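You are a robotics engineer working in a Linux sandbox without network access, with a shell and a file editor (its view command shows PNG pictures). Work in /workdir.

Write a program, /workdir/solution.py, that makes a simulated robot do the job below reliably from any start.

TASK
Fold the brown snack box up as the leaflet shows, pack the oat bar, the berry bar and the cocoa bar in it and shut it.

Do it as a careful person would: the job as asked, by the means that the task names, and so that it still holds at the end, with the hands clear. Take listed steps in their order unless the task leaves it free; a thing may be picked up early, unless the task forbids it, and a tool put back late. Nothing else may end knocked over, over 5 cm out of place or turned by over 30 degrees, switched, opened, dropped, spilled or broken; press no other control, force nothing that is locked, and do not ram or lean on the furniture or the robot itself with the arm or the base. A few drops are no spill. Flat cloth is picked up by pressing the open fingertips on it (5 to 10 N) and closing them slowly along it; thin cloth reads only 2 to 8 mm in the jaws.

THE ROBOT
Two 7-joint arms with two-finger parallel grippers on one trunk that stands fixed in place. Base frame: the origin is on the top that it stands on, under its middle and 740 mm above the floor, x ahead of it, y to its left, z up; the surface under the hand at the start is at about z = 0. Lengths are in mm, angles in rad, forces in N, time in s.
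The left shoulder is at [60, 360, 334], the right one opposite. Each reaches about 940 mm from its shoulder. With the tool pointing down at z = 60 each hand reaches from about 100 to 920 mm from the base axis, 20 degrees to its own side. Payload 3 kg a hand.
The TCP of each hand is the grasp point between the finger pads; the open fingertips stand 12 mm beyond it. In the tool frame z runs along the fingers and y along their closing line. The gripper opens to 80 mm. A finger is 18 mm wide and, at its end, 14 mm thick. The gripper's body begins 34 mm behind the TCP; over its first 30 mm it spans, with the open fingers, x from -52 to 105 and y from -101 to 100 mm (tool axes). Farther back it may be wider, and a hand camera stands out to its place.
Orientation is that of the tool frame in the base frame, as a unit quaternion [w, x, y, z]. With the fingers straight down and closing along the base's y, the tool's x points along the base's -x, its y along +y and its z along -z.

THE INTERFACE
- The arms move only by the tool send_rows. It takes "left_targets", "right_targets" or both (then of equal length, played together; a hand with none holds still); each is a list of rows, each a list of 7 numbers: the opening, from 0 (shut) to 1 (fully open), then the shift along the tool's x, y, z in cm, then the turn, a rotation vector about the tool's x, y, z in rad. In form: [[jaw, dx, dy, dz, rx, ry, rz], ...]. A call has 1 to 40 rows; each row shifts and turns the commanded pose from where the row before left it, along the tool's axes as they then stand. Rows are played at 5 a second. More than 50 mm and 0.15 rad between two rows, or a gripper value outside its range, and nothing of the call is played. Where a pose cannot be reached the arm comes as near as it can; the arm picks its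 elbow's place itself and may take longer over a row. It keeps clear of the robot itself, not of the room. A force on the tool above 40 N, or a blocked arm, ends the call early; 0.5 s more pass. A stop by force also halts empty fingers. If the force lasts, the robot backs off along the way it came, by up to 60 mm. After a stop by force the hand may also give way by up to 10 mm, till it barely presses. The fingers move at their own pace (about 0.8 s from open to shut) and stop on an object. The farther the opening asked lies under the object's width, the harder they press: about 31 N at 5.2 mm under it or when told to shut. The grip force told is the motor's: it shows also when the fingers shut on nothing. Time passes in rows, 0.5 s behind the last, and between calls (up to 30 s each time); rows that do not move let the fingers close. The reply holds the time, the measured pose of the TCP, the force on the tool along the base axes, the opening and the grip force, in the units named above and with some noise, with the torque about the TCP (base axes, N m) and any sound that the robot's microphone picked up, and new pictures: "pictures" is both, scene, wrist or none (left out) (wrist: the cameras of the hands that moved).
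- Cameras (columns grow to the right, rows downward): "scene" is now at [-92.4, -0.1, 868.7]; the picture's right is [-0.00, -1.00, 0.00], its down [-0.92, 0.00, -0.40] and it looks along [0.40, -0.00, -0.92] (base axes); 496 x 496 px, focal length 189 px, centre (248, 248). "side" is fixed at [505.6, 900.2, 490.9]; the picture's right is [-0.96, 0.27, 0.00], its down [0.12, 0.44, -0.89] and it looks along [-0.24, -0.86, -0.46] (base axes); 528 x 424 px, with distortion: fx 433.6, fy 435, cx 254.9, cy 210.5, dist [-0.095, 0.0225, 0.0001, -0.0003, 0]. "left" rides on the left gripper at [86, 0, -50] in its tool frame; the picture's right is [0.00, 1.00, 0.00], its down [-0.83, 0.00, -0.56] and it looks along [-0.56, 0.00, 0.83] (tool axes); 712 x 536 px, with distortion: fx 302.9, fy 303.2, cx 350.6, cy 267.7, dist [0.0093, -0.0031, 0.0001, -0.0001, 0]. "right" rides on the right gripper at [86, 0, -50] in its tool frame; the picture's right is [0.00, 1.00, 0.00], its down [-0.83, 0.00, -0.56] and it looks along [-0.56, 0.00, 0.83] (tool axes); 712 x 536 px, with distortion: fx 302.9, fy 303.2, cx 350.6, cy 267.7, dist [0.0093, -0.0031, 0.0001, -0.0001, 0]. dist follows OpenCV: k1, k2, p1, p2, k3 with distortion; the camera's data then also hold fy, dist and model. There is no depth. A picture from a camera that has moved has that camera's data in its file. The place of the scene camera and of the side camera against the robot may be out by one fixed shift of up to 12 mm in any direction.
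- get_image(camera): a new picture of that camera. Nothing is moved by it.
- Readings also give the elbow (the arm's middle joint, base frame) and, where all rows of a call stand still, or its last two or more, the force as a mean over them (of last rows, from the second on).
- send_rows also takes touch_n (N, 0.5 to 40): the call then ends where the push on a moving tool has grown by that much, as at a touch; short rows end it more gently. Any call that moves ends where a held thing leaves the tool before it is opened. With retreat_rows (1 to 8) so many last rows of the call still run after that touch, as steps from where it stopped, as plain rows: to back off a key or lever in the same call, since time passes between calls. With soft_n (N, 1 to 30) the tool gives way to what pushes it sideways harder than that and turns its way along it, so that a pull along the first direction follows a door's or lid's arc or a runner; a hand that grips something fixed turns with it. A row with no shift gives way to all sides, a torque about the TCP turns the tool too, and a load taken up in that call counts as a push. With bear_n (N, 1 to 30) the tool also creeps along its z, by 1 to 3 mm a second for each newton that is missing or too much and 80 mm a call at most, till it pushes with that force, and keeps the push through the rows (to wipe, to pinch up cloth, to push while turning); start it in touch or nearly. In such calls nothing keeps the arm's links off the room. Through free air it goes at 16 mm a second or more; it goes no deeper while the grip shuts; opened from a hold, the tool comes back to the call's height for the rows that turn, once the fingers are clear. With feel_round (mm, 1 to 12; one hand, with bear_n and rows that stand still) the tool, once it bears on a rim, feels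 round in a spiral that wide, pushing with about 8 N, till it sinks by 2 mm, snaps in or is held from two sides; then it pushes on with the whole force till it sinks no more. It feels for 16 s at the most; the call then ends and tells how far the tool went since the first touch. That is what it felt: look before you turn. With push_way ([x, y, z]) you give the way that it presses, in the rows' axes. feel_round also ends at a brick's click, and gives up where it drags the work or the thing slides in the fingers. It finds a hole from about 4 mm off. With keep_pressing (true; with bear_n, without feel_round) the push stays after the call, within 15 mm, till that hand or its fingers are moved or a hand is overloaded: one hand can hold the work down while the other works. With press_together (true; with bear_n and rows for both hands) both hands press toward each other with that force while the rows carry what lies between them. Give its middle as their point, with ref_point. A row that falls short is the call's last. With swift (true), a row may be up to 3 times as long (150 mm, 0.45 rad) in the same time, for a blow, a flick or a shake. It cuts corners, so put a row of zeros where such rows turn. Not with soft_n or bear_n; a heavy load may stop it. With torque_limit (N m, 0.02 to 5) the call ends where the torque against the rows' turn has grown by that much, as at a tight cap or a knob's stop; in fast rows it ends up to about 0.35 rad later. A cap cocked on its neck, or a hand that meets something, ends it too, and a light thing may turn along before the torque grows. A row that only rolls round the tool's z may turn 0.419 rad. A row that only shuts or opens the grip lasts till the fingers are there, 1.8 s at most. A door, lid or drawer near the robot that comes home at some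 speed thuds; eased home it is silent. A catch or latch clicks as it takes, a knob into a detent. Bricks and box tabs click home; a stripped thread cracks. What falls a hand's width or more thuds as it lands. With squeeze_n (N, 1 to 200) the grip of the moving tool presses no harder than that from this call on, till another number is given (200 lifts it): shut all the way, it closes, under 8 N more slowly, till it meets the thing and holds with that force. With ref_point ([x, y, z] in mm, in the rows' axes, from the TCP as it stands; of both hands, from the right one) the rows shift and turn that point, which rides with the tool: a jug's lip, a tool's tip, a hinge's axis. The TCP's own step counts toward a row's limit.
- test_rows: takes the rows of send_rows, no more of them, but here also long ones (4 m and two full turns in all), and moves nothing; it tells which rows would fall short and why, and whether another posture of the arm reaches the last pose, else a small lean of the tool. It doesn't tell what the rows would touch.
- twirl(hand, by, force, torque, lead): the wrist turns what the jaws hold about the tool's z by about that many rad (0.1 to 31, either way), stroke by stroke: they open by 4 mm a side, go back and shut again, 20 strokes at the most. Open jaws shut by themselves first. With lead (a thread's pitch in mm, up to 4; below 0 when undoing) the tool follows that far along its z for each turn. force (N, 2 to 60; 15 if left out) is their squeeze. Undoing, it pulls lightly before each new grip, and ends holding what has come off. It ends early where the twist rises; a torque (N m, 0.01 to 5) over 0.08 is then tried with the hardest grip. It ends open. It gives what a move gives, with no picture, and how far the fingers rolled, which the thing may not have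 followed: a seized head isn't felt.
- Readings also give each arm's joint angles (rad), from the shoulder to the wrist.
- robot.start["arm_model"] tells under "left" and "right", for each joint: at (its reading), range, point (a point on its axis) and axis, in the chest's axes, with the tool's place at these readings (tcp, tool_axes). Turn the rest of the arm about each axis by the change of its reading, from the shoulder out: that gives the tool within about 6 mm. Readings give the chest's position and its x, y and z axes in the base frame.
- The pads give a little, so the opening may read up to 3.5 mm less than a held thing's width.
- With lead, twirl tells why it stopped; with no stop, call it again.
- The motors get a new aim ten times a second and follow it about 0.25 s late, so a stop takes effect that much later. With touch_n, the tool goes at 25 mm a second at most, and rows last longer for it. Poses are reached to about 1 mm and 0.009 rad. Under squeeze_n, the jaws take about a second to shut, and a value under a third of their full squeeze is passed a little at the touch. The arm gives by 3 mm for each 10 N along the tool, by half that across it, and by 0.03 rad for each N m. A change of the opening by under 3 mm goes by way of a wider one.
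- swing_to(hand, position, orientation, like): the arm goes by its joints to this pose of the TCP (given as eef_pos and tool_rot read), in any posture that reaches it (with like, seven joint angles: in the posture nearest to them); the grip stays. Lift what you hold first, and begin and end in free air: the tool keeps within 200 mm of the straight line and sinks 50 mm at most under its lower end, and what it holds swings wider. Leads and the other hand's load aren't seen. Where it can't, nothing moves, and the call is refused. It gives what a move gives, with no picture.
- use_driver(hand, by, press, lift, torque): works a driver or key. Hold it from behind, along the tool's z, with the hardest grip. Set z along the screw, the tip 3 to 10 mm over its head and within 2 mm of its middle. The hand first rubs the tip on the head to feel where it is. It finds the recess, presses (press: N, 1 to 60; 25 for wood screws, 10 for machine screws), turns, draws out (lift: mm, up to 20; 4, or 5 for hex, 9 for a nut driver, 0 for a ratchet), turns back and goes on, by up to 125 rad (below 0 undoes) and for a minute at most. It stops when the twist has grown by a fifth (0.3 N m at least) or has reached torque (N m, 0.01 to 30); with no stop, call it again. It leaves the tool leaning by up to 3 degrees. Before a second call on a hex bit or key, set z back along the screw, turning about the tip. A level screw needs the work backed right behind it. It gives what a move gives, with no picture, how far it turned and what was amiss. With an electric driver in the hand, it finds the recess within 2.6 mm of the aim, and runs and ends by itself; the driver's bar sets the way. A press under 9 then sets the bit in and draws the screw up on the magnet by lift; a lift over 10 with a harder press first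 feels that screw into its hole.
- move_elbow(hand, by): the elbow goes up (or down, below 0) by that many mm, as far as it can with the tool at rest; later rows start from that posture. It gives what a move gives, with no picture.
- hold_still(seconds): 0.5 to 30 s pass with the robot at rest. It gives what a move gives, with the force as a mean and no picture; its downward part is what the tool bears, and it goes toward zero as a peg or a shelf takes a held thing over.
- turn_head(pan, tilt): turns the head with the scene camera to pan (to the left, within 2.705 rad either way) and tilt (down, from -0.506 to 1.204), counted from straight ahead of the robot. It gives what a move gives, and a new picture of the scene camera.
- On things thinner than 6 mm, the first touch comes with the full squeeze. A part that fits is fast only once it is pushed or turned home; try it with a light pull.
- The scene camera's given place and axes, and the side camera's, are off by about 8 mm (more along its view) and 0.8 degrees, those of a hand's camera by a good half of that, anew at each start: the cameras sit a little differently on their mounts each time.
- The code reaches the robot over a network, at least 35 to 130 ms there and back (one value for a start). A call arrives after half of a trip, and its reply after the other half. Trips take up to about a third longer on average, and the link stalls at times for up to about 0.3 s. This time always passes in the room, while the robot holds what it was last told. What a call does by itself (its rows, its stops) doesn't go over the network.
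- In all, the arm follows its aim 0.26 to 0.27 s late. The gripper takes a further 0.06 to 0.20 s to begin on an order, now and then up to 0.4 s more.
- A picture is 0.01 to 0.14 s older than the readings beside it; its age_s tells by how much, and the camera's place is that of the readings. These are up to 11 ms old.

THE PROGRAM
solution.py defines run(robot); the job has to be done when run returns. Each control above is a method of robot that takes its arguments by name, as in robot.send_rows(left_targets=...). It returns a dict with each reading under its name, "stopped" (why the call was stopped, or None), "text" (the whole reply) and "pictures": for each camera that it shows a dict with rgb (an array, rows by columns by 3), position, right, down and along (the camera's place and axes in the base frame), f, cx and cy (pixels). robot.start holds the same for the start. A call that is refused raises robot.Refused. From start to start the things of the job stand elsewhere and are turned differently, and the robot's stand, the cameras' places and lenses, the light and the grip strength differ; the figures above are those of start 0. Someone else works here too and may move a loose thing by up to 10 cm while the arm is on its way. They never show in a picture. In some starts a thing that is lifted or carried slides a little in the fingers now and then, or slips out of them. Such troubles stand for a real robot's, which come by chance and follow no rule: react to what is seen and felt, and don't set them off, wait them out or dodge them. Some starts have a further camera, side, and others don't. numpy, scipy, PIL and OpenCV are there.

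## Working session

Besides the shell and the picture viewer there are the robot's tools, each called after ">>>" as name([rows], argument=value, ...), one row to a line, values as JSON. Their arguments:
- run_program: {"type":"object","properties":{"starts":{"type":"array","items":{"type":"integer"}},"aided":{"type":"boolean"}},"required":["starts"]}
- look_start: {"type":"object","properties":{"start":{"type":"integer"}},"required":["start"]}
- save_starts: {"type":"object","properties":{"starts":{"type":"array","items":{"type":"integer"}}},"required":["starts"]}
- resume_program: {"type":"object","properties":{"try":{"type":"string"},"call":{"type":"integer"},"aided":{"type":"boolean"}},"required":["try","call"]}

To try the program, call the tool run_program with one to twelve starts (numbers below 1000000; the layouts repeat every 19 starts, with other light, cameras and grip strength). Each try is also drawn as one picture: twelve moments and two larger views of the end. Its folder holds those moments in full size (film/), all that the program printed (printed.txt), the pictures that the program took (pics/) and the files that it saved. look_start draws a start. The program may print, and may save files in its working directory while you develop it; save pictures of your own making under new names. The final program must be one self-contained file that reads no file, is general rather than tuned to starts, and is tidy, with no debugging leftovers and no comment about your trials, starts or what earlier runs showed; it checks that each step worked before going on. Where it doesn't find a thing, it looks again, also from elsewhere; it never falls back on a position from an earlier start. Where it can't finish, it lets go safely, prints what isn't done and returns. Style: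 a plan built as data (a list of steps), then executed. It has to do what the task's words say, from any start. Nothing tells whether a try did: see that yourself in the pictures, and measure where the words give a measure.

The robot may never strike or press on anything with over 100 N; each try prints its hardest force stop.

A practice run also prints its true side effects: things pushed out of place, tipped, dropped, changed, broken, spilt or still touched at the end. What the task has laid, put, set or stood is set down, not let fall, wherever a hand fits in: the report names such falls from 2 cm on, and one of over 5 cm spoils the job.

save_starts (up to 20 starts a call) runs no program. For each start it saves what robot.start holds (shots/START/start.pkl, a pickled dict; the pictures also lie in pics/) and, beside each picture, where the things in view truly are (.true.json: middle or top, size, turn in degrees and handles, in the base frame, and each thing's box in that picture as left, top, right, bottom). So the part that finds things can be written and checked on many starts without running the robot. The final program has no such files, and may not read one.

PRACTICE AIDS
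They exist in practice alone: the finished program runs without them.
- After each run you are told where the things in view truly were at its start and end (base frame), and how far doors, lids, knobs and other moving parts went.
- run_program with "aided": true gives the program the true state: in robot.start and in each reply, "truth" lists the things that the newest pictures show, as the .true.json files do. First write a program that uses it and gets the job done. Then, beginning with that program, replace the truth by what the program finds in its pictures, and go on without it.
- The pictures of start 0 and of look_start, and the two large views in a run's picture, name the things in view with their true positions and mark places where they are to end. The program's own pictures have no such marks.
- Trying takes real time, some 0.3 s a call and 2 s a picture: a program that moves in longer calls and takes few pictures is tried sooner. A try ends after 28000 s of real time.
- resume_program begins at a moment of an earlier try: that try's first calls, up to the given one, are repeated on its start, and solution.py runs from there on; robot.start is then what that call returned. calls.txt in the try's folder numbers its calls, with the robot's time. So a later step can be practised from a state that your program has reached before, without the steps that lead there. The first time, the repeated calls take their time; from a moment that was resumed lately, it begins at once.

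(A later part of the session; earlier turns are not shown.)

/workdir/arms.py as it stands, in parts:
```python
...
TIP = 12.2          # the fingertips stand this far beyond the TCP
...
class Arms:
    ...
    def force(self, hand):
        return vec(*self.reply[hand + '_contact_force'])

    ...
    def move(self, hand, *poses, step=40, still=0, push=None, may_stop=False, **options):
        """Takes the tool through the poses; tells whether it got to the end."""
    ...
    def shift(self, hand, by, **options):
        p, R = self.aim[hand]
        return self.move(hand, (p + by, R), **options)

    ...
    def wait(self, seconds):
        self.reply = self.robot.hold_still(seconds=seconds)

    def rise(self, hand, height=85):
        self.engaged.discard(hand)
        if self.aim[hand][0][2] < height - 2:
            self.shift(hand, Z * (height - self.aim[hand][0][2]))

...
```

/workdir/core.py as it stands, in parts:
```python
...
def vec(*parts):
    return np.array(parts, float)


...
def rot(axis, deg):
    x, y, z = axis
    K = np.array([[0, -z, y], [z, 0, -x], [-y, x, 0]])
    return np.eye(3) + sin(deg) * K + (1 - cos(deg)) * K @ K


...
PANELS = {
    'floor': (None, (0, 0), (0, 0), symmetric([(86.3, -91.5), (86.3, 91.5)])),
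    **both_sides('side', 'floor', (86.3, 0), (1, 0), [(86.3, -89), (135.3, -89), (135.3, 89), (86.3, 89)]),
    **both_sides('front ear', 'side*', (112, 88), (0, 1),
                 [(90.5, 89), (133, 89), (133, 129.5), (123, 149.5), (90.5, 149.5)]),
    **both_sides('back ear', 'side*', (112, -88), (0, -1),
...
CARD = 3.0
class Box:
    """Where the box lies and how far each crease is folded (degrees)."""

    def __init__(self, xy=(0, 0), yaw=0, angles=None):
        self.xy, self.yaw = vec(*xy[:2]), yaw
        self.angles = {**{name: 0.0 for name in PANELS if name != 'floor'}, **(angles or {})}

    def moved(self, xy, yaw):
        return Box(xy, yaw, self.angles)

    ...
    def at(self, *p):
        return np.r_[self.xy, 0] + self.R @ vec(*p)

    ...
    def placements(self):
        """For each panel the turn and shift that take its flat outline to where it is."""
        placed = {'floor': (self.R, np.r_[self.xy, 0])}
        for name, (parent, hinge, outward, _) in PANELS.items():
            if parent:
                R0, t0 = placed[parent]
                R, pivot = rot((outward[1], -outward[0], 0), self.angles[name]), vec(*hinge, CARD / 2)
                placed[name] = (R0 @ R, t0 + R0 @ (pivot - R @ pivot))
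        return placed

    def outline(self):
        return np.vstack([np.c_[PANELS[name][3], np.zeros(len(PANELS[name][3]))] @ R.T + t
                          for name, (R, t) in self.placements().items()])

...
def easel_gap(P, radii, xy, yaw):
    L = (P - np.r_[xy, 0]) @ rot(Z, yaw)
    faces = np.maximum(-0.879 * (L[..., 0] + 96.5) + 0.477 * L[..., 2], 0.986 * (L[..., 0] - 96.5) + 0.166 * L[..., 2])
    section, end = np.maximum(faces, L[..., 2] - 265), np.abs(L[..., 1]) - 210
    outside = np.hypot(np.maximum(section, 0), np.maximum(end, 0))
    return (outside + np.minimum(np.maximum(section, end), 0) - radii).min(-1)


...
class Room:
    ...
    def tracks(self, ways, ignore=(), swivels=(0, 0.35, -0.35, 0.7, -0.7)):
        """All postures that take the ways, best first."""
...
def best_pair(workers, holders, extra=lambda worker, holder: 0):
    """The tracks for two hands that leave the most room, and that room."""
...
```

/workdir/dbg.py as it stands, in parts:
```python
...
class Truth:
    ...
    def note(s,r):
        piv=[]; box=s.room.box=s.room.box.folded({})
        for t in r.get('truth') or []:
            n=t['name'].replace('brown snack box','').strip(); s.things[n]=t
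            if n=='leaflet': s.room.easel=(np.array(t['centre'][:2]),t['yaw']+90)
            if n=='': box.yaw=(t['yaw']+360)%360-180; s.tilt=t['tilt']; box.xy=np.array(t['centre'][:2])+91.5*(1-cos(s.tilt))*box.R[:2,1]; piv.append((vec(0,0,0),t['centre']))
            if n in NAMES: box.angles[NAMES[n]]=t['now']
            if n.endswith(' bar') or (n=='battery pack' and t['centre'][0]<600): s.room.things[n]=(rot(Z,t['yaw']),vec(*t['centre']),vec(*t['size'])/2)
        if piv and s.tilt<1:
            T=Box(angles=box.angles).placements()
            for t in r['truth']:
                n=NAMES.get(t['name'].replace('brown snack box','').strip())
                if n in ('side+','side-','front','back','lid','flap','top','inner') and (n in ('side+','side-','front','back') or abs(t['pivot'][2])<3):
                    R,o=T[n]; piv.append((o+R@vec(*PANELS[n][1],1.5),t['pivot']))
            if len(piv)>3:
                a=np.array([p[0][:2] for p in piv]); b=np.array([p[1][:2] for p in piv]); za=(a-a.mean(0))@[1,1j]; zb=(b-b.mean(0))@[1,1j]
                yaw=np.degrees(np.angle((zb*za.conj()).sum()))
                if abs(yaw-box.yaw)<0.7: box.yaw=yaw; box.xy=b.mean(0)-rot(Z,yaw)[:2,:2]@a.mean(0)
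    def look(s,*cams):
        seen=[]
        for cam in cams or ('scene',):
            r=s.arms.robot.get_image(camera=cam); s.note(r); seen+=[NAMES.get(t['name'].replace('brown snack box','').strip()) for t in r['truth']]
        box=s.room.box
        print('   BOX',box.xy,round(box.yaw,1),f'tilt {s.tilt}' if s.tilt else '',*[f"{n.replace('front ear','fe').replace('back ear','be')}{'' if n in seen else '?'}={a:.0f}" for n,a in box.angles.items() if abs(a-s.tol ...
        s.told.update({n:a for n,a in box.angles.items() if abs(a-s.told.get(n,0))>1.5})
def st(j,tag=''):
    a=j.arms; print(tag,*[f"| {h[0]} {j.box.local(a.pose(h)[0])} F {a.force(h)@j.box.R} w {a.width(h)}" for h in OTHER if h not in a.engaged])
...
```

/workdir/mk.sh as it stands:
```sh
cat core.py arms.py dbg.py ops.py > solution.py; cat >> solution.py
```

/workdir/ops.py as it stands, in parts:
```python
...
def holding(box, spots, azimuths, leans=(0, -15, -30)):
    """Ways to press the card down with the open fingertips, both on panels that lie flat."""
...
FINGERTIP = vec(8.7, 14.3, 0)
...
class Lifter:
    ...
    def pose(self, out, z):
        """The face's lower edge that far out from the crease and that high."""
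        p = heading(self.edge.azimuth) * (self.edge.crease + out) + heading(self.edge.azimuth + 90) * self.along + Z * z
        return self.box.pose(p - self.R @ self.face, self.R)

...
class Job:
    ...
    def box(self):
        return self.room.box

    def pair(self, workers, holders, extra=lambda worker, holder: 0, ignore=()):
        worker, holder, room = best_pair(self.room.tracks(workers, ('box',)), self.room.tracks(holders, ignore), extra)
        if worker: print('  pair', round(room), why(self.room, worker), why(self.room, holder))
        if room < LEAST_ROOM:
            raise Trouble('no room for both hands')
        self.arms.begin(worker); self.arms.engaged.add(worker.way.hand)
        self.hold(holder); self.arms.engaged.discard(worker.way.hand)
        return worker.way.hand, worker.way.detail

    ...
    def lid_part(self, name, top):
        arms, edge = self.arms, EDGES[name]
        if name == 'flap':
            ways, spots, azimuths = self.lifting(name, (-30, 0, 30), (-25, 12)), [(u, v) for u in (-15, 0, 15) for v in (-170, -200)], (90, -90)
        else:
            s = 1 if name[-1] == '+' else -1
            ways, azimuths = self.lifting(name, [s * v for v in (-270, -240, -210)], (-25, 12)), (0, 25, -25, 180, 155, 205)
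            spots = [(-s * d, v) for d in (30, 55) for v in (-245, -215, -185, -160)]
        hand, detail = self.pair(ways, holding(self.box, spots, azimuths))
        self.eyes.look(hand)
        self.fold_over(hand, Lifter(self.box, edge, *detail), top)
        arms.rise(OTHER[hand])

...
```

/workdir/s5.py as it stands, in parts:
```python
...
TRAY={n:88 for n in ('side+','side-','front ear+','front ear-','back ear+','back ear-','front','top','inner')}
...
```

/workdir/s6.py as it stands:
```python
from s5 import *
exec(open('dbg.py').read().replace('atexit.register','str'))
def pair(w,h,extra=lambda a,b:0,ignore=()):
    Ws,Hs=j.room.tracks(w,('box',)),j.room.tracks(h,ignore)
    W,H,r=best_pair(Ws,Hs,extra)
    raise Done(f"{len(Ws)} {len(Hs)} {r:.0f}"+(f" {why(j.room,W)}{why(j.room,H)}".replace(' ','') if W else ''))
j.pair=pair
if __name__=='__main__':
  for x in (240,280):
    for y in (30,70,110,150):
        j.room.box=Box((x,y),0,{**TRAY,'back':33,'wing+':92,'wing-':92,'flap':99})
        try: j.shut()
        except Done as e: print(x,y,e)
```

>>> resume_program(try="runs/071_start8", call=490, aided=true)

```text
start 8: the program crashed; ended at 804 s after 30 calls; force stops 0; side effects: sb box roll is still touched; sb box lid is still touched; picture: runs/072_start8/film.png
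truly, at the start (base frame, mm): brown snack box middle [180.0, -29.0, 2.0], turned -177.0 degrees; oat bar middle [523.0, 417.0, 10.0], turned -24.0 degrees; brown snack box inside top [180.0, -30.0, 3.0], turned -177.0 degrees; berry bar middle [302.0, 453.0, 10.0], turned 119.0 degrees; cocoa bar middle [376.0, -563.0, 10.0], turned -75.0 degrees; battery pack middle [500.0, 270.0, 13.0], turned -168.0 degrees; leaflet middle [415.0, -79.0, 133.0], turned -89.0 degrees; charging chart middle [761.0, -50.0, 133.0], turned 90.0 degrees; brown snack box left back ear middle [297.0, -137.0, 2.0], turned to 0.0 degrees (shut 90.0, open 0.0); brown snack box left lid wing middle [294.0, -251.0, 2.0], turned to 0.0 degrees (shut 90.0, open 0.0); brown snack box left side middle [290.0, -22.0, 2.0], turned to 0.0 degrees (shut 90.0, open 0.0); brown snack box left front ear middle [283.0, 95.0, 2.0], turned to -0.0 degrees (shut 90.0, open 0.0)
truly, at the end (base frame, mm): brown snack box middle [282.0, 30.0, 3.0], turned -180.0 degrees; oat bar middle [523.0, 417.0, 10.0], turned -24.0 degrees; brown snack box inside top [282.0, 29.0, 4.0], turned -180.0 degrees; berry bar middle [302.0, 453.0, 10.0], turned 119.0 degrees; cocoa bar middle [376.0, -563.0, 10.0], turned -75.0 degrees; brown snack box wall top middle [281.0, 119.0, 49.0], turned to 83.9 degrees (shut 90.0, open 0.0); brown snack box front wall middle [281.0, 122.0, 25.0], turned to 89.9 degrees (shut 90.0, open 0.0); brown snack box inner wall middle [281.0, 115.0, 26.0], turned to 95.2 degrees (shut 90.0, open 0.0); brown snack box lid flap middle [281.0, 103.0, 105.0], turned to 98.8 degrees (shut 90.0, open 0.0); brown snack box lid middle [282.0, 19.0, 87.0], turned to 64.0 degrees (shut 90.0,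 open 0.0); brown snack box left lid wing middle [362.0, 30.0, 72.0], turned to 95.1 degrees (shut 90.0, open 0.0); brown snack box right lid wing middle [200.0, 29.0, 72.0], turned to 89.6 degrees (shut 90.0, open 0.0); brown snack box right side middle [195.0, 30.0, 27.0], turned to 89.4 degrees (shut 90.0, open 0.0); brown snack box left side middle [368.0, 31.0, 27.0], turned to 89.7 degrees (shut 90.0, open 0.0); brown snack box left back ear middle [342.0, -57.0, 28.0], turned to 90.0 degrees (shut 90.0, open 0.0); brown snack box back wall middle [282.0, -61.0, 28.0], turned to 90.5 degrees (shut 90.0, open 0.0)
truly, parts that move: brown snack box left back ear turns from 90 (shut) to 0 (open) degrees: 0 at the start, 0 to 90 on the way, 90 at the end; brown snack box left lid wing turns from 90 (shut) to 0 (open) degrees: 0 at the start, 0 to 95.2 on the way, 95.1 at the end; brown snack box left side turns from 90 (shut) to 0 (open) degrees: 0 at the start, 0 to 89.8 on the way, 89.7 at the end; brown snack box left front ear turns from 90 (shut) to 0 (open) degrees: -0 at the start, -0 to 89.6 on the way, 89.6 at the end; brown snack box lid flap turns from 90 (shut) to 0 (open) degrees: 99.1 at the start, 98.8 to 99.1 on the way, 98.8 at the end; brown snack box back wall turns from 90 (shut) to 0 (open) degrees: -0.1 at the start, -0.1 to 90.5 on the way, 90.5 at the end; brown snack box lid turns from 90 (shut) to 0 (open) degrees: 0.1 at the start, -1.3 to 64 on the way, 64 at the end; brown snack box right back ear turns from 90 (shut) to 0 (open) degrees: 84.8 at the start, 84.5 to 90.1 on the way, 90.1 at the end
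   BOX [281.4 -27.8] 0.2  side+=90 side-=89 fe+=90 fe-?=90 be+=86 be-=84 front=89 top=84 inner=95 back=33 flap=99 wing+=95 wing-?=90
  carry ('left', (-89, 0, -90), {'joints': 24, 'mast': 22})
   BOX [281.4  30.4] 0.3 
  pair 10 ('right', (25, 20, 0), {'joints': 25, 'box': 16}) ('left', (-25, 25, 0, 0), {'joints': 14})
 | r [  29.  -202.2  187.4] F [ 0.5 -0.8  0.2] w 0.1
   BOX [281.4  30.4] 0.3  be-=87 back=61 lid=2
 | r [ 29.9 -96.3 212.4] F [ 0.5 -0.7 -0.7] w 0.1
   BOX [282.  30.] 0.0 tilt 1 be+=89 be-=89 back=87 lid=6
 | r [ 30.3  13.3 169.9] F [ 0.1 -1.2  0.3] w 0.1
   BOX [282.   30.1] 0.0 tilt 2 back=90 lid=46
   > right hand out of reach, approached as far as the arm can: row 5 (row 5: the arm would meet the other arm; short by 11.0
Traceback (most recent call last):
  File "solution.py", line 904, in run
    j.carry(Box((284,30),0),(1,-1)); j.shut()
                                     ~~~~~~^^
  File "solution.py", line 898, in shut
    arms.move(hand, *[pusher(*p, *d) for p in path[k:k + 2 + (k == 0)]], step=12); st(self); self.eyes.look(hand, 'left')
    ~~~~~~~~~^^^^^^^^^^^^^^^^^^^^^^^^^^^^^^^^^^^^^^^^^^^^^^^^^^^^^^^^^^^^^^^^^^^^
  File "solution.py", line 432, in move
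    raise Trouble(f'the {hand} hand was stopped: {stopped}')
<run_path>.Trouble: the right hand was stopped: out of reach
real 101 {'get_image': [11, 14.9], 'swing_to': [4, 13.9], 'send_rows': [15, 31.8]}
```

```bash
cd /workdir; tail -1 runs/072_start8/calls.txt; sh mk.sh <<'E'
def run(robot):
    j=Job(robot); j.eyes.look('scene','left','right'); a=j.arms
    a.shift('left',vec(0,40,40)); j.eyes.look('left','right')
    p,R=a.aim['right']
    for lid in (74,80,85,89):
        n,al=rot(X,-90-lid)@-Z,rot(X,-90-lid)@-Y
        tip=vec(25,-91.5,48.5)+153*al+n*(1.5+np.abs(n@R)@FINGERTIP)
        a.move('right',j.box.pose(tip-R[:,2]*TIP,R),step=8); st(j); j.eyes.look('left')
    a.move('right',still=10,bear_n=10,push=-Z); st(j); j.eyes.look('left')
    a.rise('right',150); j.eyes.look('left'); a.wait(10); j.eyes.look('left','right','scene')
E
```

```text
520 803.5 s send_rows
```

>>> resume_program(try="runs/072_start8", call=520, aided=true)

```text
start 8: the program ran to its end; ended at 825 s after 22 calls; force stops 0; side effects: sb box lid is still touched; picture: runs/073_start8/film.png
truly, at the start (base frame, mm): brown snack box middle [180.0, -29.0, 2.0], turned -177.0 degrees; oat bar middle [523.0, 417.0, 10.0], turned -24.0 degrees; brown snack box inside top [180.0, -30.0, 3.0], turned -177.0 degrees; berry bar middle [302.0, 453.0, 10.0], turned 119.0 degrees; cocoa bar middle [376.0, -563.0, 10.0], turned -75.0 degrees; battery pack middle [500.0, 270.0, 13.0], turned -168.0 degrees; leaflet middle [415.0, -79.0, 133.0], turned -89.0 degrees; charging chart middle [761.0, -50.0, 133.0], turned 90.0 degrees; brown snack box left back ear middle [297.0, -137.0, 2.0], turned to 0.0 degrees (shut 90.0, open 0.0); brown snack box left lid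 wing middle [294.0, -251.0, 2.0], turned to 0.0 degrees (shut 90.0, open 0.0); brown snack box left side middle [290.0, -22.0, 2.0], turned to 0.0 degrees (shut 90.0, open 0.0); brown snack box left front ear middle [283.0, 95.0, 2.0], turned to -0.0 degrees (shut 90.0, open 0.0)
truly, at the end (base frame, mm): brown snack box middle [286.0, 52.0, 2.0], turned -175.0 degrees; oat bar middle [523.0, 417.0, 10.0], turned -24.0 degrees; brown snack box inside top [286.0, 50.0, 3.0], turned -175.0 degrees; berry bar middle [302.0, 453.0, 10.0], turned 119.0 degrees; cocoa bar middle [376.0, -563.0, 10.0], turned -75.0 degrees; brown snack box lid flap middle [281.0, 113.0, 114.0], turned to 98.8 degrees (shut 90.0, open 0.0); brown snack box wall top middle [278.0, 140.0, 49.0], turned to 84.0 degrees (shut 90.0, open 0.0); brown snack box front wall middle [278.0, 143.0, 25.0], turned to 89.4 degrees (shut 90.0, open 0.0); brown snack box inner wall middle [279.0, 136.0, 26.0], turned to 95.1 degrees (shut 90.0, open 0.0); brown snack box lid middle [288.0, 31.0, 90.0], turned to 67.4 degrees (shut 90.0, open 0.0); brown snack box left lid wing middle [367.0, 50.0, 76.0], turned to 95.1 degrees (shut 90.0, open 0.0); brown snack box right lid wing middle [205.0, 35.0, 76.0], turned to 89.6 degrees (shut 90.0, open 0.0); brown snack box left side middle [373.0, 60.0, 25.0], turned to 89.7 degrees (shut 90.0, open 0.0); brown snack box right side middle [200.0, 44.0, 25.0], turned to 89.4 degrees (shut 90.0, open 0.0); brown snack box left back ear middle [354.0, -31.0, 25.0], turned to 89.1 degrees (shut 90.0, open 0.0); brown snack box back wall middle [295.0, -42.0, 25.0], turned to 83.5 degrees (shut 90.0, open 0.0)
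truly, parts that move: brown snack box left back ear turns from 90 (shut) to 0 (open) degrees: 0 at the start, 0 to 90.1 on the way, 89.1 at the end; brown snack box left lid wing turns from 90 (shut) to 0 (open) degrees: 0 at the start, 0 to 95.2 on the way, 95.1 at the end; brown snack box left side turns from 90 (shut) to 0 (open) degrees: 0 at the start, 0 to 89.8 on the way, 89.7 at the end; brown snack box left front ear turns from 90 (shut) to 0 (open) degrees: -0 at the start, -0 to 90 on the way, 89.6 at the end; brown snack box wall top turns from 90 (shut) to 0 (open) degrees: 83.8 at the start, 83.8 to 84 on the way, 84 at the end; brown snack box inner wall turns from 90 (shut) to 0 (open) degrees: 95.3 at the start, 95.1 to 95.3 on the way, 95.1 at the end; brown snack box front wall turns from 90 (shut) to 0 (open) degrees: 89.4 at the start, 89.4 to 90.5 on the way, 89.4 at the end; brown snack box right side turns from 90 (shut) to 0 (open) degrees: 89.3 at the start, 89.3 to 89.4 on the way, 89.4 at the end
   BOX [282.  30.] 0.0 tilt 1 side+=90 side-=89 fe+=90 be+=90 front=90 top=84 inner=95 back=90 lid=64 flap=99 wing+=95 wing-=90
   BOX [282.2  32.4] 1.1 
 | l [-22.2 136.7  95.7] F [-0.3  0.  -0.1] w 0.1 | r [ 29.8  51.8 107.8] F [0.5 0.3 0.5] w 0.1
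   BOX [283.8  37.4] 2.4  lid=73
 | l [-20.9 132.2  95.7] F [1.1 0.3 0.2] w 0.1 | r [30.3 55.3 93.3] F [ 0.5 -0.   1.5] w 0.1
   BOX [285.4  42.6] 3.5  lid=79
 | l [-20.3 127.5  95.7] F [-0.4  0.2  0.2] w 0.1 | r [29.7 56.8 81.1] F [ 0.4 -0.1  0.9] w 0.1
   BOX [286.   46.6] 4.4  lid=84
 | l [-19.4 123.8  95.7] F [ 0.3 -0.6 -0.2] w 0.1 | r [29.1 58.2 69.4] F [ 0.7 -0.4  0.4] w 0.1
   BOX [286.   50.6] 5.0  lid=89
 | l [-18.3 120.   95.7] F [-0.3  0.6 -0.8] w 0.1 | r [29.8 54.1 59.8] F [-3.5 -2.7 10.8] w 0.1
   BOX [286.   50.8] 5.0  lid=92
   BOX [286.2  52. ] 5.3  back=84 lid=67
   BOX [286.2  52. ] 5.3 
real 74 {'get_image': [14, 18.2], 'send_rows': [7, 10.8], 'hold_still': [1, 10.7]}
```

```bash
cd /workdir; tail -12 runs/073_start8/calls.txt; sh mk.sh <<'E'
def run(robot):
    np.set_printoptions(precision=2)
    j=Job(robot); j.eyes.look('left','right'); a=j.arms
    a.shift('left',vec(0,60,30))
    a.shift('right',6*Z); j.eyes.look('left')
    for t in (2,5,20,30,30,30,30):
        a.wait(t); print(t,a.force('right'))
    j.eyes.look('left')
    for k in range(4):
        a.shift('right',vec(0,-6,25)); a.wait(2); print(a.force('right')); j.eyes.look('left')
    a.shift('right',vec(0,-160,80)); a.wait(5); print(a.force('right'),a.force('left')); j.eyes.look('left','scene')
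E
```

```text
531 809.0 s send_rows
532 809.0 s get_image
533 810.0 s send_rows
534 810.1 s get_image
535 812.7 s send_rows
536 812.8 s get_image
537 814.0 s send_rows
538 814.0 s get_image
539 824.6 s hold_still
540 824.7 s get_image
541 824.8 s get_image
542 824.8 s get_image
```

>>> resume_program(try="runs/073_start8", call=536, aided=true)

```text
start 8: the program ran to its end; ended at 989 s after 29 calls; force stops 0; side effects: none; picture: runs/074_start8/film.png
truly, at the start (base frame, mm): brown snack box middle [180.0, -29.0, 2.0], turned -177.0 degrees; oat bar middle [523.0, 417.0, 10.0], turned -24.0 degrees; brown snack box inside top [180.0, -30.0, 3.0], turned -177.0 degrees; berry bar middle [302.0, 453.0, 10.0], turned 119.0 degrees; cocoa bar middle [376.0, -563.0, 10.0], turned -75.0 degrees; battery pack middle [500.0, 270.0, 13.0], turned -168.0 degrees; leaflet middle [415.0, -79.0, 133.0], turned -89.0 degrees; charging chart middle [761.0, -50.0, 133.0], turned 90.0 degrees; brown snack box left back ear middle [297.0, -137.0, 2.0], turned to 0.0 degrees (shut 90.0, open 0.0); brown snack box left lid wing middle [294.0, -251.0, 2.0], turned to 0.0 degrees (shut 90.0, open 0.0); brown snack box left side middle [290.0, -22.0, 2.0], turned to 0.0 degrees (shut 90.0, open 0.0); brown snack box left front ear middle [283.0, 95.0, 2.0], turned to -0.0 degrees (shut 90.0, open 0.0)
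truly, at the end (base frame, mm): brown snack box middle [286.0, 50.0, 2.0], turned -175.0 degrees; oat bar middle [523.0, 417.0, 10.0], turned -24.0 degrees; brown snack box inside top [286.0, 48.0, 3.0], turned -175.0 degrees; berry bar middle [302.0, 453.0, 10.0], turned 119.0 degrees; cocoa bar middle [376.0, -563.0, 10.0], turned -75.0 degrees; brown snack box lid flap middle [290.0, 9.0, 191.0], turned to 98.7 degrees (shut 90.0, open 0.0); brown snack box wall top middle [279.0, 138.0, 49.0], turned to 84.0 degrees (shut 90.0, open 0.0); brown snack box lid middle [294.0, -38.0, 120.0], turned to 57.6 degrees (shut 90.0, open 0.0); brown snack box front wall middle [278.0, 142.0, 25.0], turned to 89.4 degrees (shut 90.0, open 0.0); brown snack box inner wall middle [279.0, 135.0, 26.0], turned to 95.1 degrees (shut 90.0, open 0.0); brown snack box left lid wing middle [373.0, -13.0, 117.0], turned to 94.9 degrees (shut 90.0, open 0.0); brown snack box right lid wing middle [211.0, -27.0, 117.0], turned to 89.5 degrees (shut 90.0, open 0.0); brown snack box right side middle [200.0, 43.0, 25.0], turned to 89.3 degrees (shut 90.0, open 0.0); brown snack box back wall middle [295.0, -55.0, 20.0], turned to 53.2 degrees (shut 90.0, open 0.0); brown snack box left back ear middle [354.0, -34.0, 25.0], turned to 86.7 degrees (shut 90.0, open 0.0); brown snack box left side middle [373.0, 58.0, 25.0], turned to 89.4 degrees (shut 90.0, open 0.0)
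truly, parts that move: brown snack box left back ear turns from 90 (shut) to 0 (open) degrees: 0 at the start, 0 to 90.1 on the way, 86.7 at the end; brown snack box left lid wing turns from 90 (shut) to 0 (open) degrees: 0 at the start, 0 to 95.1 on the way, 94.9 at the end; brown snack box left side turns from 90 (shut) to 0 (open) degrees: 0 at the start, 0 to 89.7 on the way, 89.4 at the end; brown snack box left front ear turns from 90 (shut) to 0 (open) degrees: -0 at the start, -0 to 89.6 on the way, 89.6 at the end; brown snack box wall top turns from 90 (shut) to 0 (open) degrees: 83.9 at the start, 83.9 to 84 on the way, 84 at the end; brown snack box front wall turns from 90 (shut) to 0 (open) degrees: 89.9 at the start, 89.4 to 89.9 on the way, 89.4 at the end; brown snack box inner wall turns from 90 (shut) to 0 (open) degrees: 95.2 at the start, 95.1 to 95.2 on the way, 95.1 at the end; brown snack box lid flap turns from 90 (shut) to 0 (open) degrees: 98.8 at the start, 98.7 to 99.5 on the way, 98.7 at the end
   BOX [286.   50.8] 5.0  side+=90 side-=89 fe+=90 front=89 top=84 inner=95 back=91 lid=92 flap=99 wing+=95 wing-=90
   BOX [286.44  50.21] 4.9 
2 [ 0.6 -0.5  0.7]
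5 [-0.6 -0.4  0.2]
20 [-0.6 -0.3 -0.2]
30 [0.6 0.5 0.1]
30 [0.9 0.4 0.5]
30 [-0.4 -0.6  0.5]
30 [ 0.2 -0.6  0.5]
   BOX [286.44  50.21] 4.9 
[-0.6  0.1 -0.3]
   BOX [285.9   49.95] 4.8  lid=85
[ 0.1 -0.3  0.6]
   BOX [285.9   49.95] 4.8  lid=76
[0.3 0.2 0. ]
   BOX [285.99  50.21] 5.0  be+=89 lid=69
[ 0.  -0.3  0.1]
   BOX [285.99  50.21] 5.0  lid=63
[-0.5  0.2  0.5] [0.4 0.5 0.4]
   BOX [286.   50.1] 4.9  be+=87 back=53 lid=58
real 189 {'get_image': [10, 12.6], 'send_rows': [7, 11.0], 'hold_still': [12, 152.0]}
```

```bash
cd /workdir; python3 - <<'E'
s=open('core.py').read()
s=s.replace('''    """Where the box lies and how far each crease is folded (degrees)."""''','''    """Where the box lies, how far each crease is folded and how far the tray is tipped back (degrees)."""''')
s=s.replace("{**{name: 0.0 for name in PANELS if name != 'floor'}, **(angles or {})}","{**dict.fromkeys(PANELS, 0.0), **(angles or {})}")
s=s.replace('''        placed = {'floor': (self.R, np.r_[self.xy, 0])}
        for name, (parent, hinge, outward, _) in PANELS.items():
            if parent:
                R0, t0 = placed[parent]
                R, pivot = rot((outward[1], -outward[0], 0), self.angles[name]), vec(*hinge, CARD / 2)
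                placed[name] = (R0 @ R, t0 + R0 @ (pivot - R @ pivot))
''','''        placed = {}
        for name, (parent, hinge, outward, _) in PANELS.items():
            R0, t0 = placed[parent] if parent else (self.R, np.r_[self.xy, 0])
            R, pivot = rot((outward[1], -outward[0], 0), self.angles[name]), vec(*hinge, CARD / 2)
            placed[name] = (R0 @ R, t0 + R0 @ (pivot - R @ pivot))
''')
s=s.replace("'floor': (None, (0, 0), (0, 0),","'floor': (None, (0, -91.5), (0, 1),")
open('core.py','w').write(s)
s=open('dbg.py').read()
s=s.replace("s.tilt=t['tilt'];","s.tilt=t['tilt']; box.angles['floor']=s.tilt;")
open('dbg.py','w').write(s)
E
cat > s7.py <<'E'
from s6 import *
import sys
T={**TRAY,'floor':50,'back':50}
def ev(n,x,y,yaw,A):
    b=Box((0,0),yaw); xy=vec(x,y)-b.at(0,-225,0)[:2]
    j.room.box=Box(xy,yaw,{**T,**A}); P=j.room.box.outline()
    try: j.lid_part(n,160)
    except Done as e: return str(e).split(' ',2)[2].replace("'",'')+f' eas{easel_gap(P,0,*j.room.easel):.0f}'
if __name__=='__main__':
  for n,A,S in (('flap',{},[(x,y,0) for x in (250,280) for y in (-20,20)]),
              ('wing+',{'flap':65},[(232,y,0) for y in (-80,-40,0)]+[(210,y,-90) for y in (0,40)]),
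              ('wing-',{'flap':65,'wing+':92},[(284,y,0) for y in (-80,-40,0)]+[(210,y,-90) for y in (0,-40)])):
    for s in S: print(n,s,ev(n,*s,A),flush=True)
E
python3 - <<'E'
s=open('/workdir/ops.py').read()
s=s.replace("for v in (-245, -215, -185, -160)]","for v in (-245, -225, -200, -175)]")
s=s.replace("        hand, detail = self.pair(ways, holding(self.box, spots, azimuths))","        hand, detail = self.pair(ways, holding(self.box, spots, azimuths), ignore=())")
s=s.replace("best_pair(self.room.tracks(workers, ('box',))","best_pair(self.room.tracks(workers, ('box',))")
open('/workdir/ops.py','w').write(s)
E
python3 s7.py
```

```text
flap (250, -20, 0) 5(right,(30,0),{joints:5})(left,(-15,-170,90,0),{}) eas37
flap (250, 20, 0) 16(right,(30,0),{joints:16})(left,(15,-170,90,0),{}) eas37
flap (280, -20, 0) 12(right,(30,0),{joints:12})(left,(-15,-170,90,0),{}) eas11
flap (280, 20, 0) 28(right,(30,0),{})(left,(-15,-170,90,0),{}) eas11
wing+ (232, -80, 0) 20(right,(-270,1),{box:23,easel:23})(left,(-55,-200,-25,-15),{box:20}) eas53
wing+ (232, -40, 0) 20(right,(-240,1),{box:22,easel:23})(left,(-55,-175,-25,-15),{box:20}) eas53
wing+ (232, 0, 0) 21(right,(-240,1),{box:22,easel:23})(left,(-55,-175,155,0),{joints:21,box:23}) eas53
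wing+ (210, 0, -90) 2(left,(-270,0),{mast:4,box:23})(right,(-30,-175,-25,-30),{box:11}) eas26
wing+ (210, 40, -90) 10(right,(-210,0),{joints:10})(left,(-30,-175,155,0),{}) eas26
wing- (284, -80, 0) 7(left,(240,0),{mast:8})(right,(55,-245,180,-30),{box:7,easel:11}) eas38
wing- (284, -40, 0) 5(right,(270,0),{joints:5})(left,(30,-175,0,0),{box:23}) eas38
wing- (284, 0, 0) 9(right,(270,1),{})(left,(30,-175,25,0),{box:19}) eas38
wing- (210, 0, -90) 1(left,(210,0),{joints:1,box:19})(right,(30,-225,0,0),{}) eas26
wing- (210, -40, -90) 16(left,(210,0),{joints:16,box:19})(right,(55,-175,0,0),{joints:22,box:18}) eas26
```

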